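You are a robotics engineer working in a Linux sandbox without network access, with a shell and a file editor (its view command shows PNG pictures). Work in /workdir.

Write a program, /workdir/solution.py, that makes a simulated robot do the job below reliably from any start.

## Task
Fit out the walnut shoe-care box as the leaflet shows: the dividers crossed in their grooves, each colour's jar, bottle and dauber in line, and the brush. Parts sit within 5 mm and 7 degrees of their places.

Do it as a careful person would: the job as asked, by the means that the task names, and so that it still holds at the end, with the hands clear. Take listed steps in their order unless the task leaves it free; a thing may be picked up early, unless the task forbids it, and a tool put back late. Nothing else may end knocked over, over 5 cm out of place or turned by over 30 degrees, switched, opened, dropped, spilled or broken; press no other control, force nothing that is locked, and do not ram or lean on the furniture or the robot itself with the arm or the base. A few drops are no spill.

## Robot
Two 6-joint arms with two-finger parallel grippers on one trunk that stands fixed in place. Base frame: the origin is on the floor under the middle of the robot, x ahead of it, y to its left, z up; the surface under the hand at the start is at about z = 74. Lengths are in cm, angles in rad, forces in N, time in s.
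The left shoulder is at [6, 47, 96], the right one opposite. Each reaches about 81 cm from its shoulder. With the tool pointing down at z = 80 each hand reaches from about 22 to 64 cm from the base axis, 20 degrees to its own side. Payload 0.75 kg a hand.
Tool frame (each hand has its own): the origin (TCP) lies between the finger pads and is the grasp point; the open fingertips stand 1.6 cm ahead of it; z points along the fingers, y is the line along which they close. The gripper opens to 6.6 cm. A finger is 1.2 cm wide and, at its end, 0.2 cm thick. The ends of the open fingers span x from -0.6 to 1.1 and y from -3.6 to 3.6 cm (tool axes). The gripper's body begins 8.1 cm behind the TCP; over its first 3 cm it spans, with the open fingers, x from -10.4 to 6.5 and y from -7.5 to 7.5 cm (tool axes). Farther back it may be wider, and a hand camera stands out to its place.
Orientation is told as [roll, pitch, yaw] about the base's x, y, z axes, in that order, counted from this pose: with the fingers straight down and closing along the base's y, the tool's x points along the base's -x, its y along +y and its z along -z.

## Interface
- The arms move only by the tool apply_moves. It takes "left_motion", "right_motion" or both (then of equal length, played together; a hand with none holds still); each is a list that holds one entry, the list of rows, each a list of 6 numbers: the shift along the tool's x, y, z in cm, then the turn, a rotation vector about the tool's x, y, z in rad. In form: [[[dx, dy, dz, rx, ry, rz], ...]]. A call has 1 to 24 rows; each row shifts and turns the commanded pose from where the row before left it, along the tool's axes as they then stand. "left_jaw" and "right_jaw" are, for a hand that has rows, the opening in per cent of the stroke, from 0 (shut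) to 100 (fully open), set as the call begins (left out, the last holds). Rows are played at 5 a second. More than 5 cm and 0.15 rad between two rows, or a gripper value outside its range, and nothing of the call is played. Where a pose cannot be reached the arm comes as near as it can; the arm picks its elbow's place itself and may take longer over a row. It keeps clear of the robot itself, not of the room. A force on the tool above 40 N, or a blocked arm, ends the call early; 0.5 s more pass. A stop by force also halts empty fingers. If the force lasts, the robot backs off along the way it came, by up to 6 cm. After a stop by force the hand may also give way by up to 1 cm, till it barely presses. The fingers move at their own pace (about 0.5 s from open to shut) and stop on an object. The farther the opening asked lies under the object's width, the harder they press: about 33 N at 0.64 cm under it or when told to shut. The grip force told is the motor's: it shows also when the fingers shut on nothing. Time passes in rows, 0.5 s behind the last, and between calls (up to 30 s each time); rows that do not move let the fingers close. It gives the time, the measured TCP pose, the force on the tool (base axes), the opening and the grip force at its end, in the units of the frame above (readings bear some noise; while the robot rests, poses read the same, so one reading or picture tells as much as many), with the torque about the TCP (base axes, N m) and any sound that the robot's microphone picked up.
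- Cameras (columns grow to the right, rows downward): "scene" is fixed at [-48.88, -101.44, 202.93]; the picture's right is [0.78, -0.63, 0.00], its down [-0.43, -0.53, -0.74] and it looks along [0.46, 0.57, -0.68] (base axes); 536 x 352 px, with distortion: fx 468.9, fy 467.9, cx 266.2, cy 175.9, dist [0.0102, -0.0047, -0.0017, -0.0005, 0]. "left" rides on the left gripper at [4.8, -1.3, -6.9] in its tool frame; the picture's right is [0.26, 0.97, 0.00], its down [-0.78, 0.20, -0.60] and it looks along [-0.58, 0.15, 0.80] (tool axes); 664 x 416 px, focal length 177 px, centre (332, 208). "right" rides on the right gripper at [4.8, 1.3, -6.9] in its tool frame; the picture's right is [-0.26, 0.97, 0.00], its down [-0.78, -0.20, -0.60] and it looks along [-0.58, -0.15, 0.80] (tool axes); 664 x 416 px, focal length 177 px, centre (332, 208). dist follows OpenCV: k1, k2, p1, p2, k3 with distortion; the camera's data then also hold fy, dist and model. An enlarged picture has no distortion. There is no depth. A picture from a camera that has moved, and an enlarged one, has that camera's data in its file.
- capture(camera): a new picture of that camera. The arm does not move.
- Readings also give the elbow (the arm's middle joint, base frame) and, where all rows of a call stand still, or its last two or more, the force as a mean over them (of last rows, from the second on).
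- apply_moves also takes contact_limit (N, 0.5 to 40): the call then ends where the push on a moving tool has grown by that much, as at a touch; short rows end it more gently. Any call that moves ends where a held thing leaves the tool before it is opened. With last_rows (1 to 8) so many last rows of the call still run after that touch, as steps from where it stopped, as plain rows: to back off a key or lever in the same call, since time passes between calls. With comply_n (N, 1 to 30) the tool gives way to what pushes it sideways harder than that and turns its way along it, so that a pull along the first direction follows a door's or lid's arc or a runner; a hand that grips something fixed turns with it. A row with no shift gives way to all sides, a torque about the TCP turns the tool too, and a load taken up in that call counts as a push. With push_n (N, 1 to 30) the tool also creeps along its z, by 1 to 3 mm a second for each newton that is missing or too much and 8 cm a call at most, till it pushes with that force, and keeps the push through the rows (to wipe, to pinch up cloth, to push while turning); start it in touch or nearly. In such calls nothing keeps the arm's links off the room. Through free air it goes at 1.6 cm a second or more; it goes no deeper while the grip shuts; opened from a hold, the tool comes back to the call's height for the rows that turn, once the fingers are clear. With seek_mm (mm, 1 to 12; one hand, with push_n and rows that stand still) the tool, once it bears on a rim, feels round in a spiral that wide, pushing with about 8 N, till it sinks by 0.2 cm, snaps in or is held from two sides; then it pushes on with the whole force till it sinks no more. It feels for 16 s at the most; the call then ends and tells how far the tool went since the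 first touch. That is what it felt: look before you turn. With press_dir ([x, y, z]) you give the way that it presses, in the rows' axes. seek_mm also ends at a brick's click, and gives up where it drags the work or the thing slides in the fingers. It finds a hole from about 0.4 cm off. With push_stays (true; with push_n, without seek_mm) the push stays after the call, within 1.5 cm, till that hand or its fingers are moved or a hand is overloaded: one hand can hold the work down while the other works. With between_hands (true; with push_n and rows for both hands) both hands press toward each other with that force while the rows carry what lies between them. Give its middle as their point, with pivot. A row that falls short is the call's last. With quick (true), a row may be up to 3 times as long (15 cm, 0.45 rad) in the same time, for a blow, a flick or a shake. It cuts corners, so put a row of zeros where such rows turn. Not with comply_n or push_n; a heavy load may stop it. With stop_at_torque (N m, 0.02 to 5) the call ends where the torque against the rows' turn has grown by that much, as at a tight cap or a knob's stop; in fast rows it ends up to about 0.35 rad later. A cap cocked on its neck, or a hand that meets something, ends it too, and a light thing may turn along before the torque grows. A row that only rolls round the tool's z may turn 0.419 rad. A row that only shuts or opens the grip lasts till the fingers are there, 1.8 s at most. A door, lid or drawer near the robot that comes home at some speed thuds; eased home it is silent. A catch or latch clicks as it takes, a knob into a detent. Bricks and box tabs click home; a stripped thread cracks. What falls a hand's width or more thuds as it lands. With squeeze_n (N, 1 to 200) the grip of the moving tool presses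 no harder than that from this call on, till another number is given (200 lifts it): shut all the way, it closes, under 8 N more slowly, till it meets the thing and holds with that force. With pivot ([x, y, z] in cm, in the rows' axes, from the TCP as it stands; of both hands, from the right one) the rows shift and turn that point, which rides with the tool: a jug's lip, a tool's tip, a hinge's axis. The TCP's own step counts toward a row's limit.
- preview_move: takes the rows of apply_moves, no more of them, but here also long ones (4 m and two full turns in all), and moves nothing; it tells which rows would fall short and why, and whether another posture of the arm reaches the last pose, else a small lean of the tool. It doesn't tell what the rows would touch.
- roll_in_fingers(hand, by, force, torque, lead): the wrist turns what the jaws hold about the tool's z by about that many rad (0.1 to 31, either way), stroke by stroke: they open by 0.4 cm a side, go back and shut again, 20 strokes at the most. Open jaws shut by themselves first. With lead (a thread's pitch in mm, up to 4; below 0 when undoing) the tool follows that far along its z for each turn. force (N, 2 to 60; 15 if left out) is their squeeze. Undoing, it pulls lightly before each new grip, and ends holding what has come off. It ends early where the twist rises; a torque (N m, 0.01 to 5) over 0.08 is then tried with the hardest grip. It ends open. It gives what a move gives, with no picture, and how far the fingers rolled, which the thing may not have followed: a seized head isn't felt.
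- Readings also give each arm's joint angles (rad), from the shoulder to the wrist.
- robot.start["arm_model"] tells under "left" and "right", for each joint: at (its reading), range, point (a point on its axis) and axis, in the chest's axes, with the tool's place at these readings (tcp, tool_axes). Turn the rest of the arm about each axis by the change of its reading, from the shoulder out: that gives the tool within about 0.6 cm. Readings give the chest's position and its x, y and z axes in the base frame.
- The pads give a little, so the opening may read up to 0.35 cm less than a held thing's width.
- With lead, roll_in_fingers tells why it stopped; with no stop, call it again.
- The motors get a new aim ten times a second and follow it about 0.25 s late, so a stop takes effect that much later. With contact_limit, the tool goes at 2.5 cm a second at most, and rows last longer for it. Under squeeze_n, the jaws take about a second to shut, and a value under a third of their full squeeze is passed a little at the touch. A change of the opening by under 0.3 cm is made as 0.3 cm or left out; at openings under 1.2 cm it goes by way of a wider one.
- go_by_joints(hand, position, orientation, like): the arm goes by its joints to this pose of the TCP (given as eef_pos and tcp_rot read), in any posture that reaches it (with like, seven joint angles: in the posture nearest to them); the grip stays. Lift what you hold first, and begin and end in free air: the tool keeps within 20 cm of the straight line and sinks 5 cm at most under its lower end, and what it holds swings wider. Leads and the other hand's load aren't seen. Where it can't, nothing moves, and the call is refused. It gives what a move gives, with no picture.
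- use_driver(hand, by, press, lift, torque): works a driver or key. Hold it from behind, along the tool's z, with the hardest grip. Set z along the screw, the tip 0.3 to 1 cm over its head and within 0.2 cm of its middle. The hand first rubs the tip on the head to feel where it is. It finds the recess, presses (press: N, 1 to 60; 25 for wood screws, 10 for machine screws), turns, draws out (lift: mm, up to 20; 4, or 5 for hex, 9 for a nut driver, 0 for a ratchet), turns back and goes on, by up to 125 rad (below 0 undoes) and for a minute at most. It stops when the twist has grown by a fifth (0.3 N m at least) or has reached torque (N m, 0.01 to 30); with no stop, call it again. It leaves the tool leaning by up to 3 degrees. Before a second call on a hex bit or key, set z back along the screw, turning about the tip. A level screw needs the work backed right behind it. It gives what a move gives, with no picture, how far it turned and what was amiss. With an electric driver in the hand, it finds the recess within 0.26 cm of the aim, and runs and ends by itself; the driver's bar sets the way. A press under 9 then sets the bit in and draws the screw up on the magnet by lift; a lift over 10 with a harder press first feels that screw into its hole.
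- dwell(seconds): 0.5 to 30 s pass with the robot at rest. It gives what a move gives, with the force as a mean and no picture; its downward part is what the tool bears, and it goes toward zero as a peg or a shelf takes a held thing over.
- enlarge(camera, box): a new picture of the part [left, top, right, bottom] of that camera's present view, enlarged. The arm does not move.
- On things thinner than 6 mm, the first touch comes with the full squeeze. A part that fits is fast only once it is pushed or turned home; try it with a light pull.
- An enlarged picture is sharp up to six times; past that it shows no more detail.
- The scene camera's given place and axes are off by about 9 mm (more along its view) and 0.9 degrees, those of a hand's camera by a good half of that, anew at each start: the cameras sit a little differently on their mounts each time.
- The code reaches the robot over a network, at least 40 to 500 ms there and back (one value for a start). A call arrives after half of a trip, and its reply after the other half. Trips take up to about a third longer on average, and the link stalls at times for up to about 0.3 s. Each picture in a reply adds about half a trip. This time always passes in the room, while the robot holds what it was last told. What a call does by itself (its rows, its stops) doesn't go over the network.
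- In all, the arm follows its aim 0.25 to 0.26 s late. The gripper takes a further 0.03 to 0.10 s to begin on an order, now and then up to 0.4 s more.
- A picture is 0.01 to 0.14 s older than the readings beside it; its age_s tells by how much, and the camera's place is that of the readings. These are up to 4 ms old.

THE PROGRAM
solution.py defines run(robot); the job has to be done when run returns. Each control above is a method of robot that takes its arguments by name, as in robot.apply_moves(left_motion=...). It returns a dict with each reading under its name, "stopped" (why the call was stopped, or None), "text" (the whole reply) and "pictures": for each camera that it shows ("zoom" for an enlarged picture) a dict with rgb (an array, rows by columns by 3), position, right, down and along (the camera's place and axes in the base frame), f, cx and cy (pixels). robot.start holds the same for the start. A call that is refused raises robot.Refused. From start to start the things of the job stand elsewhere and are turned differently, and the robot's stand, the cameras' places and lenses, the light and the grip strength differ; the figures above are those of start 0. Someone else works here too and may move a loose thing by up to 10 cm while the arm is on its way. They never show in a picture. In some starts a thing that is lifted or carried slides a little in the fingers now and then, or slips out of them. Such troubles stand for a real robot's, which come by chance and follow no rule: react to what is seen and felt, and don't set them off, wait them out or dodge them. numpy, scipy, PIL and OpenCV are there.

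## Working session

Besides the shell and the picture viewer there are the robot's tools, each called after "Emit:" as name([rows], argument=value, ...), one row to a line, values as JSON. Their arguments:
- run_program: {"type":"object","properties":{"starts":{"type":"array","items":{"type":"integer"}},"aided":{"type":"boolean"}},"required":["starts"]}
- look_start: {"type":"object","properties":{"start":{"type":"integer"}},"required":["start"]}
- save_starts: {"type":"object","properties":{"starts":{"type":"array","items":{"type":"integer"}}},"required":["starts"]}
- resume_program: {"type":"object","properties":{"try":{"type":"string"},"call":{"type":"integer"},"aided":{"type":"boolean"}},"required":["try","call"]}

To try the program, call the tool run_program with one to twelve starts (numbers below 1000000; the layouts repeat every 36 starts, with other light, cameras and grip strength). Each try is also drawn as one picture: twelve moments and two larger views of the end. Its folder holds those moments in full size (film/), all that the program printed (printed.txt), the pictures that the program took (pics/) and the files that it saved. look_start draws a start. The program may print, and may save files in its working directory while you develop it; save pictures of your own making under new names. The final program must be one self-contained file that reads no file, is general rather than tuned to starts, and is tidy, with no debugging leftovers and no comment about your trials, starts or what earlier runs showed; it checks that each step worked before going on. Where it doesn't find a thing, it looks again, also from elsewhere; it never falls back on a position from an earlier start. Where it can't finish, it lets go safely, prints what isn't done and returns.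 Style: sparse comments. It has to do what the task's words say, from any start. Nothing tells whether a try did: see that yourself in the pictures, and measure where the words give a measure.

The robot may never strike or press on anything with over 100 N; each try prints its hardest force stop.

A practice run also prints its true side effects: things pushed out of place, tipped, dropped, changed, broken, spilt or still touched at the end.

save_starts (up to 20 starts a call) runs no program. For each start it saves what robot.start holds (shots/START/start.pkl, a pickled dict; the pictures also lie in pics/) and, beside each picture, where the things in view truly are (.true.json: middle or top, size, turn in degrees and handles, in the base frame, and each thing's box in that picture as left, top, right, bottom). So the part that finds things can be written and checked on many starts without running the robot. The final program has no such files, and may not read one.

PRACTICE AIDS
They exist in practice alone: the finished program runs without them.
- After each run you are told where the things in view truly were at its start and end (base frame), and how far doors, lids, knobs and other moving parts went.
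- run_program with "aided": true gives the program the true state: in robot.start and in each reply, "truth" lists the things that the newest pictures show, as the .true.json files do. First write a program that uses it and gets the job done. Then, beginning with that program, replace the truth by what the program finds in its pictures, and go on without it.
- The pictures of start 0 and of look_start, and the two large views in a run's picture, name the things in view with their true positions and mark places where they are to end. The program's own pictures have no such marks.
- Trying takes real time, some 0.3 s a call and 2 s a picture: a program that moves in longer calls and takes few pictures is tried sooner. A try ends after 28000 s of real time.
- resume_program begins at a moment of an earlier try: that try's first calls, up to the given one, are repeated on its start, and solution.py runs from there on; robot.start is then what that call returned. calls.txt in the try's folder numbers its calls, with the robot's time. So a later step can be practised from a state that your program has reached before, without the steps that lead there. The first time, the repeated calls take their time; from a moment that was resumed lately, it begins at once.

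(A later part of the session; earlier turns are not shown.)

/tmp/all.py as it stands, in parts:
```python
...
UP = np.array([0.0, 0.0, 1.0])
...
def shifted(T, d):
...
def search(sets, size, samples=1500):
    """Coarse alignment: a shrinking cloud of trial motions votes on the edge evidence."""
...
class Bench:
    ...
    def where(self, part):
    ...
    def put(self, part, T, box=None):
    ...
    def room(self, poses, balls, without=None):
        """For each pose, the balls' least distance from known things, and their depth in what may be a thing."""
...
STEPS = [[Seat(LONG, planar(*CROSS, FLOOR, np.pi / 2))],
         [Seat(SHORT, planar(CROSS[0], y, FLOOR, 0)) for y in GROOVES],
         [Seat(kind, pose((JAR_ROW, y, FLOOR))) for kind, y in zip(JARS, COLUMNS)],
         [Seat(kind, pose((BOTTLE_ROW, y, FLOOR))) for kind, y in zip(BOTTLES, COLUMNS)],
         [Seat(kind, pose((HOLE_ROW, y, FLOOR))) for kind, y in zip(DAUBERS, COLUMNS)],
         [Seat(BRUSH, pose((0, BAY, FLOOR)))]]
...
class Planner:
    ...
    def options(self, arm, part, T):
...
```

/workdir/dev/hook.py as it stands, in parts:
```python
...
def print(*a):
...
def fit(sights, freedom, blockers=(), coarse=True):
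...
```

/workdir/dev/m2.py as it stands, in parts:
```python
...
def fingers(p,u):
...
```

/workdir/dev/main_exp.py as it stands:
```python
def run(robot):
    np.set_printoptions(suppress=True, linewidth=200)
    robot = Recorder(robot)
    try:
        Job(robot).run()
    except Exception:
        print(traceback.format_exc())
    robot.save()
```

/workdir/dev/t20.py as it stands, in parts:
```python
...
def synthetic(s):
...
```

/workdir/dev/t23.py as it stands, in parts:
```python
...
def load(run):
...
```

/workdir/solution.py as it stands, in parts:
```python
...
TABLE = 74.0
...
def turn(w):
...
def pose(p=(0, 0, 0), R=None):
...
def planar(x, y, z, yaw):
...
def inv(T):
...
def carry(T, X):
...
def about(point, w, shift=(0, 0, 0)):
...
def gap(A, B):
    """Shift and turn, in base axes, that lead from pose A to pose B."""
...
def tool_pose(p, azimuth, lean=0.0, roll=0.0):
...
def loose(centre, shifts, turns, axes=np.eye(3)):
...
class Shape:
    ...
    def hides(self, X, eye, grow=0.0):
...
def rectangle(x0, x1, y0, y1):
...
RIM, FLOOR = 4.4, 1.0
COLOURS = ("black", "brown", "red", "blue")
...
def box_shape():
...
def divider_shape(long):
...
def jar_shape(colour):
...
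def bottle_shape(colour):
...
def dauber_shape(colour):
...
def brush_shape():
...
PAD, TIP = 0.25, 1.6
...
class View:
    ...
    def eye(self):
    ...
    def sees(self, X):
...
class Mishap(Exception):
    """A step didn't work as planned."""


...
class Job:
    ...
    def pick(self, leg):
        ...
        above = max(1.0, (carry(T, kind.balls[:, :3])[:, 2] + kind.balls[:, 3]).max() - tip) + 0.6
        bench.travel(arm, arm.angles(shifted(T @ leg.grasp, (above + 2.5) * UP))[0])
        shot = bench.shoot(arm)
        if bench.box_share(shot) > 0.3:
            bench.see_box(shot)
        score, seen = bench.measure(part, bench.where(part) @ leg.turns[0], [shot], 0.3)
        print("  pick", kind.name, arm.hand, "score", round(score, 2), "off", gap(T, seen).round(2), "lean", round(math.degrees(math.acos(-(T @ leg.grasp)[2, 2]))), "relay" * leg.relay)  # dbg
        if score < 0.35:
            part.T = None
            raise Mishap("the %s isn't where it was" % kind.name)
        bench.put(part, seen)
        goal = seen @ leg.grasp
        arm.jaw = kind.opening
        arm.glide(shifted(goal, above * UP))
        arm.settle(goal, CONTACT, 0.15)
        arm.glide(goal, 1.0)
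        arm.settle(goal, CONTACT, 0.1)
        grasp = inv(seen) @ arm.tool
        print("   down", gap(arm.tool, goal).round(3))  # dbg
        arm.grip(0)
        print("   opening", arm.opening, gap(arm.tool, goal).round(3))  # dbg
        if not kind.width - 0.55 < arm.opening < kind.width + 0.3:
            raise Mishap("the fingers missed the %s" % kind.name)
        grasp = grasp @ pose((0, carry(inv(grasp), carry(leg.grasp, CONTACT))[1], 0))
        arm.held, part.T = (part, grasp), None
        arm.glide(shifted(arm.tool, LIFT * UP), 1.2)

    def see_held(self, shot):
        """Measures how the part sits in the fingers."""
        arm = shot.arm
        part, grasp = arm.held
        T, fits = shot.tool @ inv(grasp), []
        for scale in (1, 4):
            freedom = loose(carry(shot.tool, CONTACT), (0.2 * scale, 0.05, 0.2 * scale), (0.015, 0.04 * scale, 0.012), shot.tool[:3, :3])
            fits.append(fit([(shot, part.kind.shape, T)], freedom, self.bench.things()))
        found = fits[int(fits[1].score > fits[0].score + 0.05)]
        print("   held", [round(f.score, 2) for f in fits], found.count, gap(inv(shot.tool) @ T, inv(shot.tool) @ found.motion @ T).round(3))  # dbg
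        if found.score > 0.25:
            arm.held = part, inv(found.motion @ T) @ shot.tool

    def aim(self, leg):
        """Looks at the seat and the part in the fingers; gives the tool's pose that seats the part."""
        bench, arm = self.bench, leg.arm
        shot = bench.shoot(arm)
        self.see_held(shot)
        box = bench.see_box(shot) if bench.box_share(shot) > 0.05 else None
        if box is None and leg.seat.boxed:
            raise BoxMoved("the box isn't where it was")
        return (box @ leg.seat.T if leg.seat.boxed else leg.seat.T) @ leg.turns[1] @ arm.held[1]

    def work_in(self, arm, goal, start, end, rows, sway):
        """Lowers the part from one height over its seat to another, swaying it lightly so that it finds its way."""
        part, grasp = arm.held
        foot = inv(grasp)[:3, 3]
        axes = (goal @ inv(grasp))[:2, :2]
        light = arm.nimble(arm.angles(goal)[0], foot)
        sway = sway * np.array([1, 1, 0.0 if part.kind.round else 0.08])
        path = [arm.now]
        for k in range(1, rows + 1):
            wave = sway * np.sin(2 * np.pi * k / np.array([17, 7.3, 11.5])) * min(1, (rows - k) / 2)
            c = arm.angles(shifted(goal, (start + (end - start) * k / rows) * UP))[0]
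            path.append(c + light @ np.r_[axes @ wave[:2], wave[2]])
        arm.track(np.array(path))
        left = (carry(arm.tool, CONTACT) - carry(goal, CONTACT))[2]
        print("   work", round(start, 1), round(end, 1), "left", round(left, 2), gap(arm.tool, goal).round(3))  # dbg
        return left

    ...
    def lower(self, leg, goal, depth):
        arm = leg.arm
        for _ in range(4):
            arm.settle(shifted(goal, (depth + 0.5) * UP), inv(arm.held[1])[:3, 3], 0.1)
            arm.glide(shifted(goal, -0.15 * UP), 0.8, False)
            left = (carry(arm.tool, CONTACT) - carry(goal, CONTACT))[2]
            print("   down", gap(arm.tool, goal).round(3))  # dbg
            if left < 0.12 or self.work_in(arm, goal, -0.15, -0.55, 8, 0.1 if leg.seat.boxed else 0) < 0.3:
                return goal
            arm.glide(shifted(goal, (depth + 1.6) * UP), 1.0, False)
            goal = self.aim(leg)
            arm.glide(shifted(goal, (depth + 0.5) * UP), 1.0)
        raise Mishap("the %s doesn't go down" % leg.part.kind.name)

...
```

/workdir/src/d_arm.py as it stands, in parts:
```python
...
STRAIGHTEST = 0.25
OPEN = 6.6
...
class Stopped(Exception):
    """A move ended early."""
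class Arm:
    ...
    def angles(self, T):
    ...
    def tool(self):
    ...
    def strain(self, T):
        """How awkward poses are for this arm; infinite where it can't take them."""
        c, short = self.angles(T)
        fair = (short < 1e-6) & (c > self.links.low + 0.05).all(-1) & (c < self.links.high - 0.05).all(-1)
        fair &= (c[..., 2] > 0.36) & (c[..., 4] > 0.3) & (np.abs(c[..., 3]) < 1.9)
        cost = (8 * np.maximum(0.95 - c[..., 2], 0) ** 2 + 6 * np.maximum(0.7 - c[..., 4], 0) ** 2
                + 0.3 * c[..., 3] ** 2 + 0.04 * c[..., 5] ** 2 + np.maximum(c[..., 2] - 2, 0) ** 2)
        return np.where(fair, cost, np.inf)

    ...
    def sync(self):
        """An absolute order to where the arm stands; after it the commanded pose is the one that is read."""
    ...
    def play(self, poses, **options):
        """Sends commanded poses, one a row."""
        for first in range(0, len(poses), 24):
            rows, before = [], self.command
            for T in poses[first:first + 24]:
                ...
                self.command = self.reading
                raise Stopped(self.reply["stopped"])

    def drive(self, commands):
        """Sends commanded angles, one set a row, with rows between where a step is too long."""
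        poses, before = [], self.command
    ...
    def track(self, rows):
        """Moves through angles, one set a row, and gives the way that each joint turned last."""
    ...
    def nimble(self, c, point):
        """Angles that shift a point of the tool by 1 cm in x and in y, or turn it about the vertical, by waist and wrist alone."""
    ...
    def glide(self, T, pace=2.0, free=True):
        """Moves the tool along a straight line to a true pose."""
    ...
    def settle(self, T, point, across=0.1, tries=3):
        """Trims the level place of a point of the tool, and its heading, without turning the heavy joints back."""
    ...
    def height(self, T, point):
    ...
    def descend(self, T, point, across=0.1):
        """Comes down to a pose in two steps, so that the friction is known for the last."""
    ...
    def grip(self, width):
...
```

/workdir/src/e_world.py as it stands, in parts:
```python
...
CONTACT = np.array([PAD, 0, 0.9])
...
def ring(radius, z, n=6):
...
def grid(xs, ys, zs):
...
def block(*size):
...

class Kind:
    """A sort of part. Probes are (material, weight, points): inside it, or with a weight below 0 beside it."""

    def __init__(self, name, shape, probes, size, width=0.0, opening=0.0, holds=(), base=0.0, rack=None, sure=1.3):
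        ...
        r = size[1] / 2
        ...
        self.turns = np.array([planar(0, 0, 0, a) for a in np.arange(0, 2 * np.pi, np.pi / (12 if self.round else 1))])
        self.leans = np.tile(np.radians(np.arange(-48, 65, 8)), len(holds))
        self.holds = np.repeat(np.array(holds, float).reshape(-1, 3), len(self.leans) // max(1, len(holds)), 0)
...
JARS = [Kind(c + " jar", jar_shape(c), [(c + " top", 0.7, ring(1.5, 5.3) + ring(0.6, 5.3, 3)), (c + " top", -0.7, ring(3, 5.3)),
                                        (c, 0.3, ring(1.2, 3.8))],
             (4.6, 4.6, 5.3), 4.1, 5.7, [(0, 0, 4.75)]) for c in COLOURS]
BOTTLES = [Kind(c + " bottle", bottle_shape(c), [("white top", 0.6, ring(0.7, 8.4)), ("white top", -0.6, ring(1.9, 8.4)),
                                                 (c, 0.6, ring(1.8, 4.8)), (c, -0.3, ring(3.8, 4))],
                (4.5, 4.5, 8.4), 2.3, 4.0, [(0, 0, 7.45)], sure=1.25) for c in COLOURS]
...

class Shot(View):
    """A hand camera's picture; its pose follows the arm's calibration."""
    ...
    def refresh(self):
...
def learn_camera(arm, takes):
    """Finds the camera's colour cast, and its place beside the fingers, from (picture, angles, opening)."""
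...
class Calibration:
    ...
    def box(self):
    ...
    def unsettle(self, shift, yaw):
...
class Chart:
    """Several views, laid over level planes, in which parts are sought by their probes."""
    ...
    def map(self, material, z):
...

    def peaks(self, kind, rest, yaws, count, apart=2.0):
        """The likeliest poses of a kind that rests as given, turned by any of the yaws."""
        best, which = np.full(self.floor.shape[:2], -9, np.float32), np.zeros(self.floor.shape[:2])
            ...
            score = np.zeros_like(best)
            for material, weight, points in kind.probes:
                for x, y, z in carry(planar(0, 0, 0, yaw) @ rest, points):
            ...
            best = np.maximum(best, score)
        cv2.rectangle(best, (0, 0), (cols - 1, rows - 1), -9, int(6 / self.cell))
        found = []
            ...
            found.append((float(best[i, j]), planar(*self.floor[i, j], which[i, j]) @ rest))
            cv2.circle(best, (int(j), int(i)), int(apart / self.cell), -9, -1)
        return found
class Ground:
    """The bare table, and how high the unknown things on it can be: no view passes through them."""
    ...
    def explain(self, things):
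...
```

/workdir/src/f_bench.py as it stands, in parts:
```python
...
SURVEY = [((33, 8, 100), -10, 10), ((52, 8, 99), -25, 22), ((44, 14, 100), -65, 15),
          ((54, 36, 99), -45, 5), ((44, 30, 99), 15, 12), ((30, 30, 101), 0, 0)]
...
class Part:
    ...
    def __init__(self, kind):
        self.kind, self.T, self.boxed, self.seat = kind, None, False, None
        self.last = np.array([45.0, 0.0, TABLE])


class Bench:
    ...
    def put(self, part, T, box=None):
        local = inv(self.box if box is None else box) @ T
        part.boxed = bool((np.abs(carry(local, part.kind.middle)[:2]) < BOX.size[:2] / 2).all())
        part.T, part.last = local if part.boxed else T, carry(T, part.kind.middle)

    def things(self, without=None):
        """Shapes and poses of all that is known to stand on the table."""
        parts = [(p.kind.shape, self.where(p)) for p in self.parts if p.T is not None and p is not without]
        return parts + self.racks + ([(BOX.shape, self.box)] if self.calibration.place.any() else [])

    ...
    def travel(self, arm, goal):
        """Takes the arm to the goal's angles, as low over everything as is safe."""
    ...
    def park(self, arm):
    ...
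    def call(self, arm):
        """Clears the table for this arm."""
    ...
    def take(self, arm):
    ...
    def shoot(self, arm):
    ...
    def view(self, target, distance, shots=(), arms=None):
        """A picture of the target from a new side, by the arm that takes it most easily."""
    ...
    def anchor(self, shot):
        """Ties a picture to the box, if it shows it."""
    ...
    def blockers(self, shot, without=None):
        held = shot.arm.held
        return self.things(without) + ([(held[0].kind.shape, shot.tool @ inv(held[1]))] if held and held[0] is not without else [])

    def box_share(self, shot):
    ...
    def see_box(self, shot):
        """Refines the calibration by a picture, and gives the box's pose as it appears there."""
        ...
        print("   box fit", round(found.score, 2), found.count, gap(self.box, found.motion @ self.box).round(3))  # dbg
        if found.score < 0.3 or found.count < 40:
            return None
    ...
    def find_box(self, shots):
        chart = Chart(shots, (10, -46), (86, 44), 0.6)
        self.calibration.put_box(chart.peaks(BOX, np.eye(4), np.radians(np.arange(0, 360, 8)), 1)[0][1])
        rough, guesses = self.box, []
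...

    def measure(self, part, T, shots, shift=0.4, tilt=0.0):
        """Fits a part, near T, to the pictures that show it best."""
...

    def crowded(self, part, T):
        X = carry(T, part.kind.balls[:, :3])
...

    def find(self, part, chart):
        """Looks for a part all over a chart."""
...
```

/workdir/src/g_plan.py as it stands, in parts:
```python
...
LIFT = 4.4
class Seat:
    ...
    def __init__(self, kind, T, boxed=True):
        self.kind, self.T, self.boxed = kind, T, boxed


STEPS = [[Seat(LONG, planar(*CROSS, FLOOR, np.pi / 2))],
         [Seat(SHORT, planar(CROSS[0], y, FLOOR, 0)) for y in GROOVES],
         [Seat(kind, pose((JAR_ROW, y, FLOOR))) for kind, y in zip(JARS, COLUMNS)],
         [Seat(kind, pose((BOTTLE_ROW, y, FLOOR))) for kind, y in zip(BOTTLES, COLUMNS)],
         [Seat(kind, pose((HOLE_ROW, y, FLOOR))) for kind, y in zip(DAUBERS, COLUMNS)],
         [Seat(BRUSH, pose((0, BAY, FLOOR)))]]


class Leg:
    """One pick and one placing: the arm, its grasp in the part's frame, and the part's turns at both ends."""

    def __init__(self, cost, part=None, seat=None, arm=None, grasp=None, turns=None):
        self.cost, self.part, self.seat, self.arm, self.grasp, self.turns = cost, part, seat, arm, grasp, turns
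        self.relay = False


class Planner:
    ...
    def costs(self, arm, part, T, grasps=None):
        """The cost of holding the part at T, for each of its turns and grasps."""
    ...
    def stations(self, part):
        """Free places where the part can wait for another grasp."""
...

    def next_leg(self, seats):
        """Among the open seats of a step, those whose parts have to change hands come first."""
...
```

```bash
cd /workdir; python3 - <<'E'
p='/workdir/src/d_arm.py'; s=open(p).read()
a=s.index('        fair = (short < 1e-6)'); b=s.index('        return np.where(fair, cost, np.inf)')
s=s[:a]+'''        margin = np.minimum(c - self.links.low, self.links.high - c).min(-1)
        bend, pitch = c[..., 2], c[..., 4]
        fair = (short < 1e-6) & (margin > 0.01) & (bend > STRAIGHTEST + 0.02) & (pitch > 0.17) & (np.abs(c[..., 3]) < 2.1)
        cost = 8 * np.maximum(0.95 - bend, 0) ** 2 + 6 * np.maximum(0.7 - pitch, 0) ** 2 + np.maximum(bend - 2, 0) ** 2
        cost += 0.3 * c[..., 3] ** 2 + 0.04 * c[..., 5] ** 2
        cost += 150 * np.maximum(0.055 - margin, 0) + 50 * np.maximum(0.38 - bend, 0) + 50 * np.maximum(0.32 - pitch, 0)
'''+s[b:]
open(p,'w').write(s)
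p='/workdir/src/e_world.py'; s=open(p).read()
s=s.replace("np.radians(np.arange(-48, 65, 8))","np.radians(np.r_[-48:40:8, 40:65:4])")
open(p,'w').write(s)
E
cat > dev/t27.py <<'E'
import sys; lay=list(map(int,sys.argv[1:])); sys.argv=sys.argv[:1]
from t20 import *
rng=np.random.default_rng(lay[0]); n=0; bad=[]; hard=0
for s in lay:
    b=synthetic(s); P=Planner(b)
    for seats in STEPS[:2]:
        for seat in seats:
            p=[p for p in b.parts if p.kind is seat.kind and p.seat is None][0]; b.put(p,b.where(seat)); p.seat=seat
    for p in b.parts:
        if p.kind not in JARS+BOTTLES: continue
        T0=p.T.copy(); seat=[x for st in STEPS for x in st if x.kind is p.kind][0]
        for _ in range(4):
            a=rng.uniform(0,6.28); T=shifted(T0,rng.uniform(4,10)*np.array([np.cos(a),np.sin(a),0]))
            if b.room(shifted(T,1.5*UP)[None],p.kind.balls,p)[0][0]<1.0 or T[0,3]>b.box[0,3]+21: continue
            b.put(p,T); P.known={}; n+=1
            c=min(P.options(arm,p,T).min() for arm in b.arms); hard+=c>8
            if not np.isfinite(c): bad.append((s,p.kind.name,T[:2,3].round(1).tolist(),round(min(np.linalg.norm((T[:3,3]-arm.links.shoulder)[:2]) for arm in b.arms),1)))
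        b.put(p,T0)
print(n,hard,len(bad),bad)
E
nproc; for k in 0 1 2 3; do python3 dev/t27.py $(seq $k 4 35) & done; wait; python3 dev/t26.py | head -4
```

```text
2
169 2 1 [(29, 'red jar', [69.0, 2.6], np.float64(77.1))]
175 0 0 []
182 8 7 [(6, 'blue bottle', [70.9, -5.1], np.float64(77.3)), (10, 'brown bottle', [71.5, -2.5], np.float64(79.2)), (10, 'red jar', [71.4, -9.1], np.float64(75.6)), (10, 'blue jar', [73.3, 12.3], np.float64(75.7)), (26, 'brown bottle', [72.0, -6.7], np.float64(77.3)), (26, 'brown bottle', [72.3, -3.5], np.float64(79.3)), (26, 'black jar', [72.3, -4.4], np.float64(78.8))]
173 0 0 []
right 15 48 short 0.00 [ 0.655 -0.077  0.261 -0.491  0.648  0.673] fing 2.94 body 0.88 inf inf
right 15 52 short 0.00 [ 0.661 -0.136  0.419 -0.667  0.518  0.854] fing 2.90 body 0.20 inf 2.3056270674383494
right 15 56 short 0.00 [ 0.667 -0.165  0.519 -0.898  0.431  1.086] fing 2.84 body -0.48 8.779325990306734 1.8375351287358241
right 15 60 short 0.00 [ 0.672 -0.178  0.59  -1.186  0.382  1.373] fing 2.58 body -1.18 6.73516263001013 1.7500838053038337
```

```bash
cd /workdir; cp -r src src_019; python3 - <<'E'
p='/workdir/src/e_world.py'; s=open(p).read()
a=s.index('class Kind:'); b=s.index('class Shot(View):')
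s=s[:a]+'''class Rest:
    """A way to lie, with its middle over the origin, and by how much its tilt is unsure."""

    def __init__(self, kind, roll, pitch, height):
        R = turn([0, pitch, 0]) @ turn([roll, 0, 0])
        upright = roll == pitch == 0
        lowest = ((kind.balls[:, :3] - kind.middle) @ R[2] - kind.balls[:, 3]).min()
        self.T = pose((0, 0, height - lowest), R) @ pose(-kind.middle)
        self.probes = kind.probes if upright else kind.bulk
        self.boxed = height >= FLOOR
        self.tilt = 0.15 if (roll + abs(pitch)) % (np.pi / 2) or height == RIM else 0.0 if upright else 0.04
        self.yaws = [0] if upright and kind.round else np.arange(0, np.pi * (2 - upright), (0.8 if upright else 1.4) / kind.size.max())


class Kind:
    """A sort of part. Probes are (material, weight, points): inside it, or with a weight below 0 beside it.

    The probes fit a part that stands, the bulk fits it any way up."""

    def __init__(self, name, shape, probes, bulk, size, width, holds, base=0.0, rack=None, sure=1.3):
        self.name, self.shape, self.probes, self.bulk, self.size = name, shape, probes, bulk, np.array(size)
        self.width, self.opening, self.rack, self.sure = width, width + 1.7, rack, sure
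        self.round = size[0] == size[1]
        self.middle = np.array([0, 0, size[2] / 2])
        r = size[1] / 2
        self.balls = np.array([(x, 0, z, r) for x in np.linspace(r - size[0] / 2, size[0] / 2 - r, 1 if self.round else 9)
                               for z in np.linspace(r, size[2] - r, 4 if self.round else 2)])
        self.turns = np.array([planar(0, 0, 0, a) for a in np.arange(0, 2 * np.pi, np.pi / (12 if self.round else 1))])
        self.leans = np.tile(np.radians(np.r_[-48:40:8, 40:65:4]), len(holds))
        self.holds = np.repeat(np.array(holds, float), len(self.leans) // len(holds), 0)
        self.grasps = np.array([tool_pose(p, 0, lean) @ pose(-CONTACT) for p, lean in zip(self.holds, self.leans)])
        tilts = grid([0], (0, 0.5, 1.0, np.pi / 2), [0]) if self.round else grid((0, 0.75, np.pi / 2), (0, -3 / size[0], 3 / size[0]), [0])
        self.rests = [Rest(self, 0, 0, base)] + [Rest(self, roll, pitch, height) for roll, pitch, _ in tilts for height in (0, FLOOR, RIM)]


BOX = box_shape()
BOX_PROBES = [("felt", 0.3, grid((-3.5, -1, 1.5), (-5, 0, 5, 10), [1]) + grid((-4, 0, 4), [-11.9], [1])),
              ("walnut", 0.7, grid((-7.1, 5.2, 7.1), np.arange(-8, 15, 3.1), [4]) + grid((-5, -1, 3), (-14.6, -9, 14.6), [4])),
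              ("walnut", -0.3, grid((-9.5, 9.5), (-10, 0, 10), [4.5]) + grid((-4, 4), (-17, 17), [4.5]))]


def divider(long):
    half = 11.65 if long else 5.85
    xs = [x for x in np.arange(0.7 - half, half - 0.5, (half - 0.7) / (7 if long else 4)) if not long or abs((x + 2.9) % 5.8 - 2.9) > 0.6]
    ends = (-half - 1, half + 1)
    probes = [("pine top", 1, grid(xs, [0], [3.4])), ("pine top", -0.8, grid(xs, (-0.9, 0.9), [3.4])), ("pine top", -0.2, grid(ends, [0], [3.4]))]
    bulk = [("pine", 1, grid(xs, [0], (0.7, 2.7))), ("pine", -0.6, grid(xs, [0], (-0.9, 4.3))), ("pine", -0.3, grid(ends, [0], (0.7, 2.7)))]
    holds = [(x, 0, 2.75) for x in ((-8.7, -2.9, 2.9, 8.7) if long else (-2.9, 2.9))]
    return Kind("long divider" if long else "short divider", divider_shape(long), probes, bulk, (2 * half, 0.6, 3.4), 0.6, holds,
                0.8, block(1.3 * half, 2.0, 2.0), 1.2)


def jar(c):
    probes = [(c + " top", 0.7, ring(1.5, 5.3) + ring(0.6, 5.3, 3)), (c + " top", -0.7, ring(3, 5.3)), (c, 0.3, ring(1.2, 3.8))]
    bulk = [(c, 0.8, ring(1.3, 3.8) + ring(1.3, 4.8)), (c, 0.2, ring(1.3, 0.5)), (c, -0.7, ring(3.3, 4.6) + ring(1, 6.7))]
    return Kind(c + " jar", jar_shape(c), probes, bulk, (4.6, 4.6, 5.3), 4.1, [(0, 0, 4.75)])


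def bottle(c):
    probes = [("white top", 0.6, ring(0.7, 8.4)), ("white top", -0.6, ring(1.9, 8.4)), (c, 0.6, ring(1.8, 4.8)), (c, -0.3, ring(3.8, 4))]
    bulk = [("white", 0.4, ring(0.5, 7.7)), ("white", -0.3, ring(2.1, 7.7)), (c, 0.7, ring(1.2, 5.0) + ring(1.2, 0.5, 3)), (c, -0.4, ring(3.5, 5))]
    return Kind(c + " bottle", bottle_shape(c), probes, bulk, (4.5, 4.5, 8.4), 2.3, [(0, 0, 7.45)], sure=1.25)


def dauber(c):
    probes = [(c, 0.7, ring(0.6, 9.6)), (c, 0.4, grid([0], [0], (4.4, 5.2, 6, 6.8))), (c, -1, ring(1.7, 5.2) + ring(2, 9.6))]
    bulk = [(c, 0.5, ring(0.5, 9.3)), (c, 0.6, grid([0], [0], np.arange(1, 8))), (c, -1, ring(1.6, 2) + ring(1.6, 5) + ring(2.1, 9.3))]
    return Kind(c + " dauber", dauber_shape(c), probes, bulk, (2.2, 2.2, 10.4), 2.1, [(0, 0, 9.3)], 0.6, block(4.2, 4.2, 3.0), 1.0)


def brush():
    xs = np.linspace(-5.2, 5.2, 6)
    beside = grid((-4, 0, 4), (-2.9, 2.9), [4.8]) + grid((-7.4, 7.4), (-0.8, 0.8), [4.8])
    probes = [("beech top", 1, grid(xs, (-1, 1), [4.8])), ("beech top", -0.8, beside)]
    bulk = [("beech", 0.7, grid(xs, (-1, 1), [4.1])), ("black", 0.3, grid(xs, [0], [1.4])), ("beech", -0.6, beside + grid(xs, [0], [6.2]))]
    return Kind("brush", brush_shape(), probes, bulk, (12.8, 4.0, 5.0), 4.0, [(x, 0, 4.25) for x in (-2.5, 0, 2.5)])


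LONG, SHORT, BRUSH = divider(True), divider(False), brush()
JARS, BOTTLES, DAUBERS = ([make(c) for c in COLOURS] for make in (jar, bottle, dauber))


'''+s[b:]
s=s.replace('''    def peaks(self, kind, rest, yaws, count, apart=2.0):
        """The likeliest poses of a kind that rests as given, turned by any of the yaws."""''','''    def peaks(self, probes, rest, yaws, count, allowed=True):
        """The likeliest poses of a thing that rests as given, turned by any of the yaws."""''')
s=s.replace("for material, weight, points in kind.probes:","for material, weight, points in probes:")
s=s.replace('''        cv2.rectangle(best, (0, 0), (cols''','''        best = np.where(allowed, best, np.float32(-9))
        cv2.rectangle(best, (0, 0), (cols''').replace("int(apart / self.cell)","int(2 / self.cell)")
open(p,'w').write(s)

p='/workdir/src/f_bench.py'; s=open(p).read()
s=s.replace("BOX.shape","BOX").replace("BOX.size[:2] / 2).all())","(7.6, 15.05)).all())")
s=s.replace("chart.peaks(BOX, np.eye(4)","chart.peaks(BOX_PROBES, np.eye(4)")
s=s.replace("if found.score < 0.3 or found.count < 40:","if found.score < 0.4 or found.count < 40:")
s=s.replace('''        self.last = np.array([45.0, 0.0, TABLE])
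''','''        self.last = np.array([45.0, 0.0, TABLE])
        self.searches = 0
''')
a=s.index('    def find(self, part, chart):')
s=s[:a]+'''    def find(self, part, chart, rests):
        """Looks for a part all over a chart."""
        kind, guesses, best = part.kind, [], (0, 0, None)
        beyond = (np.abs(carry(inv(self.box), chart.floor)[..., :2]) - (7.6, 15.05)).max(-1)
        for rest in rests:
            allowed = beyond < kind.size.max() / 4 if rest.boxed else beyond > 0
            peaks = chart.peaks(rest.probes, rest.T, rest.yaws, 2 if rest.tilt else 14 if kind is SHORT else 5, allowed)
            guesses += [(likely - rest.tilt, rest, T) for likely, T in peaks if likely > 0.4 and not self.crowded(part, T)]
        for likely, rest, T in sorted(guesses, key=lambda guess: -guess[0])[:3 + len(rests) // 2]:
            for flip in [np.eye(4), about(kind.middle, (np.pi, 0, 0))][:1 + (kind.width < 1 and rest.tilt > 0)]:
                score, seen = self.measure(part, T @ flip, chart.views, 0.4 + 2 * rest.tilt, rest.tilt)
                best = max(best, (likely + 1.5 * score, score, seen), key=lambda guess: guess[0])
        total, score, T = best
        print("   find", kind.name, len(rests), round(total, 2), round(score, 2), None if T is None else np.r_[carry(T, kind.middle), T[2, :3]].round(2))  # dbg
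        if total > kind.sure and score > 0.25:
            self.put(part, T)
        return part.T is not None

    def locate(self, part):
        """Looks for a part around where it was last, from more and more sides, then all over the table."""
        part.T, part.seat, shots = None, None, []
        part.searches += 1
        centre = np.r_[part.last[:2], TABLE + 3]
        for reach in (0, 0, 0, 0, 9, 9, 9):
            angle = 2.1 * len(shots)
            shots.append(self.view(centre + reach * np.array([math.cos(angle), math.sin(angle), 0]), 22, shots))
            self.anchor(shots[-1])
            if len(shots) > 2 and self.find(part, Chart(shots, centre[:2] - 21 - reach, centre[:2] + 21 + reach), part.kind.rests):
                return True
        return self.find(part, Chart(shots + self.look_round()), part.kind.rests)

    def roll_call(self, shot, but=None):
        """Notes as lost the loose parts that a picture should show plainly, and doesn't."""
        for part in self.parts:
            if part.T is not None and part.seat is None and part is not but:
                T = self.where(part)
                near = np.linalg.norm(carry(T, part.kind.middle) - shot.eye) < 22
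                if near and self.plain(part, T, shot) > 0.7 and self.measure(part, T, [shot], 0.3)[0] < 0.12:
                    print("   MISSING", part.kind.name, self.measure(part, T, [shot], 0.3)[0])  # dbg
                    part.T = None

    def relocate_box(self):
        centre, shots = self.box[:3, 3] + 3 * UP, []
        for _ in range(3):
            shots.append(self.view(centre, 26, shots))
        return self.find_box(shots) or self.find_box(self.look_round())

    def look_round(self):
        shots = []
        for arm in self.arms:
            if arm.held:
                continue
            self.call(arm)
            arm.jaw, takes = OPEN, []
            for (x, y, z), azimuth, lean in SURVEY:
                self.travel(arm, arm.angles(tool_pose((x, y * arm.side, z), math.radians(azimuth) * arm.side, math.radians(lean)))[0])
                takes.append(self.take(arm))
            if self.ground is None:
                learn_camera(arm, takes)
            shots += [Shot(arm, *take) for take in takes]
        return shots

    def survey(self):
        shots = self.look_round()
        found = self.find_box(shots)
        for arm in self.arms[::-1]:
            near = []
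            for offset in ((0, 0, 3), (0, 0, 3), (0, 0, 3), (10, 14 * arm.side, 3)):
                near.append(self.view(self.box[:3, 3] + offset, 20, near, [arm]))
                if self.box_share(near[-1]) > 0.3:
                    found = self.see_box(near[-1]) is not None
            shots += near
        if not found and not self.relocate_box():
            return False
        for shot in shots:
            shot.refresh()
        chart = Chart(shots)
        self.ground = Ground(chart, self.box)
        for part in self.parts:
            self.find(part, chart, part.kind.rests[:1])
        self.racks = [(p.kind.rack, shifted(p.T, (0, 0, TABLE - p.T[2, 3]))) for p in self.parts if p.T is not None and p.kind.rack]
        self.ground.explain(self.things())
        return True
'''
a=s.index('    def measure(self'); b=s.index('    def crowded(')
s=s[:a]+'''    def plain(self, part, T, shot):
        """The share of a part at T that a picture would show."""
        size = part.kind.size
        X = carry(T, grid(*[(-a / 2.5, a / 2.5) for a in size[:2]], size[2] * np.array([0.4, 1])))
        seen = shot.sees(X)
        for shape, where in self.blockers(shot, part):
            seen &= ~shape.hides(carry(inv(where), X), carry(inv(where), shot.eye))
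        return seen.mean()

    def measure(self, part, T, shots, shift=0.4, tilt=0.0):
        """Fits a part, near T, to the pictures that show it best."""
        kind = part.kind
        worth = [self.plain(part, T, shot) ** 2 / np.linalg.norm(shot.eye - T[:3, 3]) for shot in shots]
        best = [shots[k] for n, k in enumerate(np.argsort(worth)[:-5:-1]) if n == 0 or worth[k] > 0.005]
        upright = abs(T[2, 2]) > 0.99
        freedom = loose(carry(T, kind.middle), (shift, shift, 0.12 + 4 * tilt), (tilt, tilt, 0 if kind.round and upright else shift / 8 + tilt))
        found = fit([(shot, kind.shape, T) for shot in best], freedom, self.things(part))
        return found.score * min(1, found.count / 25), found.motion @ T

'''+s[b:]
s=s.replace('''        held = shot.arm.held
        return self.things(without) + ([(held[0].kind.shape, shot.tool @ inv(held[1]))] if held and held[0] is not without else [])''','''        held = shot.arm.held
        return self.things(without) + ([(held[0].kind.shape, shot.tool @ inv(held[1]))] if held and held[0] is not without else [])''')
open(p,'w').write(s)

p='/workdir/src/g_plan.py'; s=open(p).read()
s=s.replace('''    def next_leg(self, seats):''','''    def onward(self, arm, seat):
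        """The leg that takes the held part, as it sits in the fingers, to a seat."""
        part, grasp = arm.held
        cost = self.costs(arm, part, self.bench.where(seat), grasp[None])[:, 0]
        return Leg(cost.min(), part, seat, arm, grasp, part.kind.turns[[0, cost.argmin()]])

    def set_aside(self, arm, seats):
        """The leg that takes the held part to the free place from which it is best brought to one of the seats."""
        part, best = arm.held[0], Leg(np.inf)
        self.known = {}
        for station in self.stations(part):
            leg = self.onward(arm, station)
            if leg.cost < best.cost:
                leg.cost += min([30] + [self.leg(part, self.bench.where(station), seat).cost for seat in seats if seat.kind is part.kind])
                leg.relay = True
                best = min(best, leg, key=lambda leg: leg.cost)
        return best

    def next_leg(self, seats):''')
open(p,'w').write(s)
E
cat > src/h_job.py <<'E'


# ---------------------------------------------------------------- the job

class Mishap(Exception):
    """A step didn't work as planned."""


class BoxMoved(Mishap):
    pass


class Job:
    def __init__(self, robot):
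        self.bench = Bench(robot)
        self.planner = Planner(self.bench)
        self.checked = []
        self.leg = None

    def pick(self, leg):
        bench, arm, part, kind = self.bench, leg.arm, leg.part, leg.part.kind
        bench.call(arm)
        arm.jaw = OPEN
        T = bench.where(part) @ leg.turns[0]
        tip = carry(T @ leg.grasp, (PAD, 0, TIP))[2]
        above = max(1.0, (carry(T, kind.balls[:, :3])[:, 2] + kind.balls[:, 3]).max() - tip) + 0.6
        bench.travel(arm, arm.angles(shifted(T @ leg.grasp, (above + 2.5) * UP))[0])
        shot = bench.shoot(arm)
        if bench.box_share(shot) > 0.3 and bench.see_box(shot) is None:
            raise BoxMoved("the box isn't where it was")
        score, seen = bench.measure(part, bench.where(part) @ leg.turns[0], [shot], 0.3, 0.0 if T[2, 2] > 0.999 else 0.03)
        print("  pick", kind.name, arm.hand, "score", round(score, 2), "off", gap(T, seen).round(2), "lean", round(math.degrees(math.acos(-(T @ leg.grasp)[2, 2]))), "cost", round(leg.cost, 1), "relay" * leg.relay)  # dbg
        if score < 0.27:
            part.T = None
            raise Mishap("the %s isn't where it was" % kind.name)
        bench.put(part, seen)
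        if not bench.roll_call(shot, part):
            raise Mishap("something has moved")
        goal = seen @ leg.grasp
        arm.jaw = kind.opening
        arm.glide(shifted(goal, above * UP))
        arm.settle(goal, CONTACT, 0.15)
        arm.descend(goal, CONTACT)
        grasp = inv(seen) @ arm.tool
        print("   down", gap(arm.tool, goal).round(3))  # dbg
        arm.grip(0)
        print("   opening", arm.opening, gap(arm.tool, goal).round(3))  # dbg
        if not kind.width - 0.45 < arm.opening < kind.width + 0.25:
            self.planner.failures.append((arm.hand, goal))
            raise Mishap("the fingers missed the %s" % kind.name)
        grasp = grasp @ pose((0, carry(inv(grasp), carry(leg.grasp, CONTACT))[1], 0))
        arm.held, part.T = (part, grasp), None
        arm.glide(shifted(arm.tool, LIFT * UP), 1.2, False)

    def see_held(self, shot):
        """Measures how the part sits in the fingers."""
        arm = shot.arm
        part, grasp = arm.held
        T, fits = shot.tool @ inv(grasp), []
        for scale in (1, 4):
            freedom = loose(carry(shot.tool, CONTACT), (0.2 * scale, 0.05, 0.2 * scale), (0.015, 0.04 * scale, 0.012), shot.tool[:3, :3])
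            fits.append(fit([(shot, part.kind.shape, T)], freedom, self.bench.things()))
        found = fits[int(fits[1].score > fits[0].score + 0.05)]
        print("   held", [round(float(f.score), 2) for f in fits], found.count, gap(inv(shot.tool) @ T, inv(shot.tool) @ found.motion @ T).round(3))  # dbg
        if found.score > 0.2:
            arm.held = part, inv(found.motion @ T) @ shot.tool

    def aim(self, leg, depth):
        """Looks at the seat and at the part in the fingers, and hovers just over the seat. Gives the tool's pose that seats the part."""
        bench, arm = self.bench, leg.arm
        for _ in range(4):
            shot = bench.shoot(arm)
            self.see_held(shot)
            box = bench.see_box(shot) if bench.box_share(shot) > 0.05 else None
            if box is None and leg.seat.boxed:
                raise BoxMoved("the box isn't where it was")
            if not bench.roll_call(shot) and not leg.seat.boxed:
                raise Mishap("something has moved")
            goal = (box @ leg.seat.T if leg.seat.boxed else leg.seat.T) @ leg.turns[1] @ arm.held[1]
            if np.linalg.norm(gap(arm.tool, goal)[3:]) < 0.1:
                arm.glide(shifted(goal, (depth + 0.5) * UP), 1.0)
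                return goal
            self.approach(leg, depth)
        raise Mishap("the %s doesn't stay put in the fingers" % leg.part.kind.name)

    def approach(self, leg, depth):
        arm = leg.arm
        other = self.planner.onward(arm, leg.seat)
        if not np.isfinite(other.cost):
            raise Mishap("the %s can't be put down as it is held" % leg.part.kind.name)
        leg.turns = other.turns
        goal = self.bench.where(leg.seat) @ leg.turns[1] @ arm.held[1]
        self.bench.travel(arm, arm.angles(shifted(goal, (depth + 1.8) * UP))[0])

    def work_in(self, arm, goal, start, end, rows, sway):
        """Lowers the part from one height over its seat to another, swaying it lightly so that it finds its way."""
        part, grasp = arm.held
        foot = inv(grasp)[:3, 3]
        axes = (goal @ inv(grasp))[:2, :2]
        light = arm.nimble(arm.angles(goal)[0], foot)
        sway = sway * np.array([1, 1, 0.0 if part.kind.round else 0.08])
        path = [arm.now]
        for k in range(1, rows + 1):
            wave = sway * np.sin(2 * np.pi * k / np.array([17, 7.3, 11.5])) * min(1, (rows - k) / 2)
            c = arm.angles(shifted(goal, (start + (end - start) * k / rows) * UP))[0]
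            path.append(c + light @ np.r_[axes @ wave[:2], wave[2]])
        arm.track(np.array(path))
        print("   work", round(start, 1), round(end, 1), "left", round(arm.height(goal, CONTACT), 2), gap(arm.tool, goal).round(3))  # dbg
        return arm.height(goal, CONTACT)

    def insert(self, arm, goal, depth, attempt):
        """Works a divider or a dauber into its narrow seat, and tells whether it went home."""
        sway = (0.12, 0.18, 0.25)[attempt % 3]
        arm.settle(goal, inv(arm.held[1])[:3, 3], 0.06)
        print("   hover", gap(arm.tool, shifted(goal, (depth + 0.5) * UP)).round(3))  # dbg
        self.work_in(arm, goal, depth + 0.3, depth - 0.6, 20, sway)
        return (self.work_in(arm, goal, depth - 0.6, depth - 1.1, 14, sway) < depth - 0.6
                and (self.work_in(arm, goal, depth - 1.1, -0.3, 18, 0.08) < 0.2 or self.work_in(arm, goal, -0.3, -0.7, 18, 0.15) < 0.2))

    def lower(self, arm, goal, sway):
        arm.settle(goal, inv(arm.held[1])[:3, 3], 0.1)
        arm.glide(shifted(goal, -0.2 * UP), 0.8, False)
        print("   down", gap(arm.tool, goal).round(3))  # dbg
        return arm.height(goal, CONTACT) < 0.1 or self.work_in(arm, goal, -0.2, -0.6, 8, sway) < 0.3

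    def place(self, leg):
        bench, arm, part, kind = self.bench, leg.arm, leg.part, leg.part.kind
        depth = RIM - FLOOR if leg.seat.boxed else 0.0
        bench.call(arm)
        self.approach(leg, depth)
        for attempt in range(4):
            goal = self.aim(leg, depth)
            if self.insert(arm, goal, depth, attempt) if leg.seat.boxed and kind.size[1] < 3 else self.lower(arm, goal, 0.1 * leg.seat.boxed):
                break
            arm.glide(shifted(goal, (depth + 1.8) * UP), 1.0, False)
            bench.calibration.unsettle(0.1, 0.005)
        else:
            self.planner.failures.append((arm.hand, goal))
            raise Mishap("the %s doesn't go down" % kind.name)
        bench.calibration.unsettle(0.05, 0.002)
        bench.put(part, bench.where(leg.seat) @ leg.turns[1])
        self.release(arm)
        shot = bench.shoot(arm)
        bench.anchor(shot)
        score, seen = bench.measure(part, bench.where(part), [shot], 0.25, 0.03)
        print("  placed", kind.name, round(score, 2), gap(bench.where(part), seen).round(3))  # dbg
        if score < 0.25:
            part.T = None
        elif not leg.seat.boxed:
            bench.put(part, bench.measure(part, bench.where(part), [shot])[1])
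        elif not leg.relay:
            part.seat = leg.seat

    def release(self, arm):
        width, arm.held = arm.opening, None
        arm.grip(min(OPEN, width + 1.0))
        arm.glide(shifted(arm.tool, 2.8 * UP), 1.0, False)
        arm.jaw = OPEN
        arm.glide(shifted(arm.tool, 2.4 * UP), 2.0)

    def inspect(self, parts):
        """Checks seated parts from several sides; one that is out of place is taken as loose again."""
        bench, shots = self.bench, []
        for _ in range(4):
            target = np.mean([bench.where(part)[:3, 3] for part in parts], 0)
            shots.append(bench.view(target + 3 * UP, 16, shots))
            if not bench.anchor(shots[-1]):
                raise BoxMoved("the box isn't where it was")
            if len(shots) > 1:
                found = [(part, *bench.measure(part, bench.where(part), shots, 0.2, 0.03)) for part in parts]
                for part, score, seen in found: print("  inspect", part.kind.name, round(score, 2), np.round(part.seat.offset(inv(bench.box) @ seen), 3))  # dbg
                found = [(part, score, seen) for part, score, seen in found if score < 0.3 or not part.seat.holds(inv(bench.box) @ seen)]
                parts = [part for part, _, _ in found]
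                if not parts:
                    return True
        for part, score, seen in found:
            print("UNSEATED", part.kind.name)  # dbg
            bench.put(part, seen)
            part.seat, part.T = None, part.T if score >= 0.3 else None
        return False

    def open_seats(self, step):
        return [seat for seat in step if not any(part.seat is seat for part in self.bench.parts)]

    def advance(self):
        """Takes the next step, and tells whether there was one left."""
        bench, planner = self.bench, self.planner
        step = next((step for step in STEPS if self.open_seats(step) or step not in self.checked), None)
        seats = self.open_seats(step or [])
        for arm in bench.arms:
            if arm.held:
                self.leg = self.resume(arm, seats)
                self.place(self.leg)
                return True
        for part in bench.parts:
            if part.T is None and part.searches < 3:
                bench.locate(part)
        if step is None:
            return False
        if not seats:
            if self.inspect([part for part in bench.parts if part.seat in step or part.seat and step is STEPS[-1]]):
                self.checked.append(step)
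            return True
        self.leg = planner.next_leg(seats)
        if self.leg is None:
            return any(part.T is None and part.searches < 3 for part in bench.parts)
        self.pick(self.leg)
        self.place(self.leg)
        return True

    def resume(self, arm, seats):
        """After a mishap a held part gets one more try at its seat, and is then put down to be grasped anew."""
        tries = self.leg.tries + 1
        leg = self.planner.onward(arm, self.leg.seat)
        leg.relay = self.leg.relay
        if tries > 1 or leg.relay or not np.isfinite(leg.cost):
            leg = min(self.planner.set_aside(arm, seats), leg, key=lambda leg: (not np.isfinite(leg.cost), not leg.relay))
        leg.tries = tries
        return leg

    def recover(self, trouble):
        """Gets the busy arm clear, and finds out what it still holds."""
        bench, arm = self.bench, self.bench.busy
        if arm.held:
            part, grasp = arm.held
            arm.held, part.last = None, carry(arm.tool @ inv(grasp), part.kind.middle)
            arm.grip(0)
            if arm.opening > part.kind.width - 0.45:
                arm.held = part, grasp
                arm.glide(shifted(arm.tool, max(1.0, TABLE + RIM + 2 - (arm.tool @ inv(grasp))[2, 3]) * UP), 1.0, False)
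        if not arm.held and arm.jaw < OPEN:
            self.release(arm)
        elif not arm.held and isinstance(trouble, Stopped):
            arm.glide(shifted(arm.tool, 3 * UP), 1.0, False)
        if isinstance(trouble, Stopped):
            arm.sync()
        if isinstance(trouble, BoxMoved):
            bench.relocate_box()

    def run(self):
        bench, trouble = self.bench, None
        if not bench.survey():
            return
        for _ in range(90):
            try:
                if trouble:
                    self.recover(trouble)
                trouble = None
                if not self.advance():
                    break
            except (Mishap, Stopped) as mishap:
                trouble = mishap
                print("MISHAP", trouble, "opening", bench.busy.opening, bench.busy.tool[:3, 3].round(1))  # dbg
        for arm in bench.arms:
            bench.park(arm)
        missing = [seat.kind.name for step in STEPS for seat in self.open_seats(step)]
        print("Not in place: " + ", ".join(missing) if missing else "The box is fitted out.")
E
python3 - <<'E'
p='/workdir/src/g_plan.py'; s=open(p).read()
s=s.replace('''        self.kind, self.T, self.boxed = kind, T, boxed
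''','''        self.kind, self.T, self.boxed = kind, T, boxed

    def offset(self, T):
        """How far a part's middle lies from its place, and by what angle it is turned out of it."""
        D = inv(self.T) @ T
        angle = math.acos(min(1, D[2, 2]))
        if not self.kind.round:
            angle = math.hypot(angle, math.asin(D[1, 0]))
        return np.linalg.norm(carry(D, self.kind.middle) - self.kind.middle), angle

    def holds(self, T):
        shift, angle = self.offset(T)
        return shift < 0.42 and angle < 0.1
''')
s=s.replace("        self.relay = False\n","        self.relay, self.tries = False, 0\n")
open(p,'w').write(s)
p='/workdir/src/f_bench.py'; s=open(p).read()
s=s.replace('''        """Notes as lost the loose parts that a picture should show plainly, and doesn't."""
''','''        """Notes as lost the loose parts that a picture should show plainly and doesn't; tells whether all are there."""
        complete = True
''').replace('''                    part.T = None

    def relocate''','''                    part.T, complete = None, False
        return complete

    def relocate''')
s=s.replace('''        part.T, part.last = local if part.boxed else T, carry(T, part.kind.middle)
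''','''        part.T, part.last, part.searches = local if part.boxed else T, carry(T, part.kind.middle), 0
''')
open(p,'w').write(s)
p='/workdir/src/d_arm.py'; s=open(p).read()
s=s.replace('''                raise Stopped(self.reply["stopped"])
''','''                raise Stopped(self.reply["stopped"])
            if self.held and self.opening < self.held[0].kind.width - 0.45:
                raise Stopped("the part has left the fingers")
''')
open(p,'w').write(s)
E
cat dev/t19.py; ./build.sh dev/hook.py dev/main_exp.py; python3 -m pyflakes solution.py 2>/dev/null | head
```

```text
from t12 import *
import io,contextlib
D=pickle.load(open('dev/poses16.pkl','rb'))
def bench_of(s):
    R,arms,takes=load(f'runs/016_start{s}/rec.pkl')
    b=Bench(Fake(R['start'])); shots=[]
    for a in b.arms:
        learn_camera(a,takes[a.hand][:6]); shots+=[Shot(a,*k) for k in takes[a.hand]]
    b.find_box(shots)
    for v in shots: v.refresh()
    chart=Chart(shots); b.ground=Ground(chart,b.box)
    for p in b.parts: b.find(p,chart)
    b.racks=[(p.kind.rack,shifted(p.T,(0,0,TABLE-p.T[2,3]))) for p in b.parts if p.T is not None and p.kind.rack]
    b.ground.explain(b.things())
    return b,shots
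if __name__=='__main__':
  ims=[]; G={}
  for s in range(1,13):
    t=time.time()
    with contextlib.redirect_stdout(io.StringIO()) as f: b,shots=bench_of(s)
    A=b.box@inv(D[s][0])
    errs=[99 if p.T is None else min(np.linalg.norm((A@T)[:2,3]-p.T[:2,3]) for n,T in D[s][1] if n==p.kind.name) for p in b.parts]
    print(s,round(time.time()-t,1),'maxerr',round(max(errs),2),[p.kind.name for p,e in zip(b.parts,errs) if e>.5])
    im=cv2.applyColorMap(np.clip(b.ground.relief*16,0,255).astype(np.uint8),cv2.COLORMAP_JET); im[(b.ground.bare>0)&(b.ground.relief==0)]=(200,200,200)
    ims.append(im[::-1,::-1]); G[s]=b.ground.__dict__
  cv2.imwrite('view/a.png',cv2.resize(np.vstack([np.hstack(ims[i:i+4]) for i in range(0,12,4)]),None,fx=.6,fy=.6))
  pickle.dump(G,open('dev/grounds.pkl','wb'))
```

```bash
cd /workdir; sed -i 's/b.find(p,chart)/b.find(p,chart,p.kind.rests[:1])/' dev/t19.py; python3 dev/t19.py; python3 dev/t20.py 1 5 6 10
```

```text
1 11.1 maxerr 0.11 []
2 10.5 maxerr 0.03 []
3 10.1 maxerr 0.05 []
4 10.1 maxerr 0.16 []
5 10.4 maxerr 0.14 []
6 9.9 maxerr 0.15 []
7 9.8 maxerr 0.09 []
8 10.3 maxerr 0.08 []
9 10.3 maxerr 0.14 []
10 10.2 maxerr 0.12 []
11 9.4 maxerr 0.1 []
12 10.0 maxerr 0.14 []
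1 [42. -4.] 2s lonDl8:0 shoDr0:0 shoDr0:1 shoDr-8:2 bluJl32:1 redJl32:1 broJl8:0 blaJl0:0 bluBl40:1 broBl32:1 redBl24:1 blaBl0:0 blaDr40:1 broDr32:1 redDr24:0 bluDr16:0 bruBr0:1
5 [48. -9.] 2s lonDr8:0 shoDr0:1 shoDr8:1 shoDr16:1 redJl44:2 blaJr40:2 bluJl32:1 broJr16:0 blaBl0:3>tab broBl52:3 redBl40:1 bluBl24:1 blaBr8:0 bluDr8:0 redDr0:0 broDr0:0 blaDr0:0 bruBr0:9>tab bruBl16:5
6 [52.  1.] 3s lonDl24:1 shoDr32:1 shoDr40:4 shoDr0:5>tab shoDl16:1 bluJl32:1 broJl16:0 redJl24:0 blaJl8:0 bluBr48:3 broBl40:2 redBl32:1 blaBl16:0 blaDr44:7>box blaDl40:1 broDr52:4 redDr44:2 bluDr40:1 bruBr16:2
10 [ 53. -12.] 3s lonDr16:1 shoDr0:0 shoDr8:1 shoDr-24:1 bluJl40:4>tab redJr40:2 blaJr32:1 broJr24:1 bluJr0:0 redBl0:3>tab bluBl16:3>tab broBl52:4 blaBl40:1 redBr16:0 bluBr8:0 blaDr40:2 broDr32:1 redDr24:1 bluDr24:0 bruBr8:2
```

```bash
cd /workdir; cat > dev/judge.py <<'E'
"""Summary of runs: mishaps from the log, and (aided) the truth at the end."""
import sys,glob,re,pickle,numpy as np
SEATS={'long divider':[(-1.1,2.75,2.7)],'short divider':[(-1.1,y,2.7) for y in (8.55,2.75,-3.05)],'buffing brush':[(0,-11.85,3.5)]}
for c,y in zip(('black','brown','red','blue'),(11.45,5.65,-0.15,-5.95)):
    SEATS[c+' polish jar']=[(-4,y,3.65)]; SEATS[c+' tint bottle']=[(1.8,y,5.2)]; SEATS[c+' dauber']=[(6.2,y,6.2)]
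def key(d): return [int(x) for x in re.findall(r'\d+',d)]
for d in sorted(sum([glob.glob('/workdir/runs/'+a) for a in sys.argv[1:]],[]),key=key):
    L=open(d+'/log.txt').read().splitlines()
    print('==',d.split('/')[-1],'|',[l for l in L if l.strip()][-1][:100])
    for i,l in enumerate(L):
        if re.search('MISHAP|STOP|MISSING|UNSEATED|Error',l) or (l.startswith('   find') and i>60 and not re.search(r' 1 \d',l)): print('   ',i+1,l.strip()[:130])
    R=pickle.load(open(d+'/rec.pkl','rb')); last={}
    for n,k,r in R['calls']:
        for t in r.get('truth',[]): last[t['name']]=t
    if last:
        b=last['walnut shoe-care box']; a=np.radians(b['yaw']+90); out=[]
        for n,S in SEATS.items():
            if n in last:
                v=np.array(last[n]['centre'])-[*b['centre'][:2],74]; v=np.array([v[0]*np.cos(a)+v[1]*np.sin(a),-v[0]*np.sin(a)+v[1]*np.cos(a),v[2]])
                e=min(np.linalg.norm(v-s) for s in S); out.append((round(e,2),n,last[n]['tilt']))
        print('    worst',[(float(e),n,t) for e,n,t in sorted(out)[-2:]],'max tilt',max(t for e,n,t in out),len(out))
E
```

```text
(no output)
```

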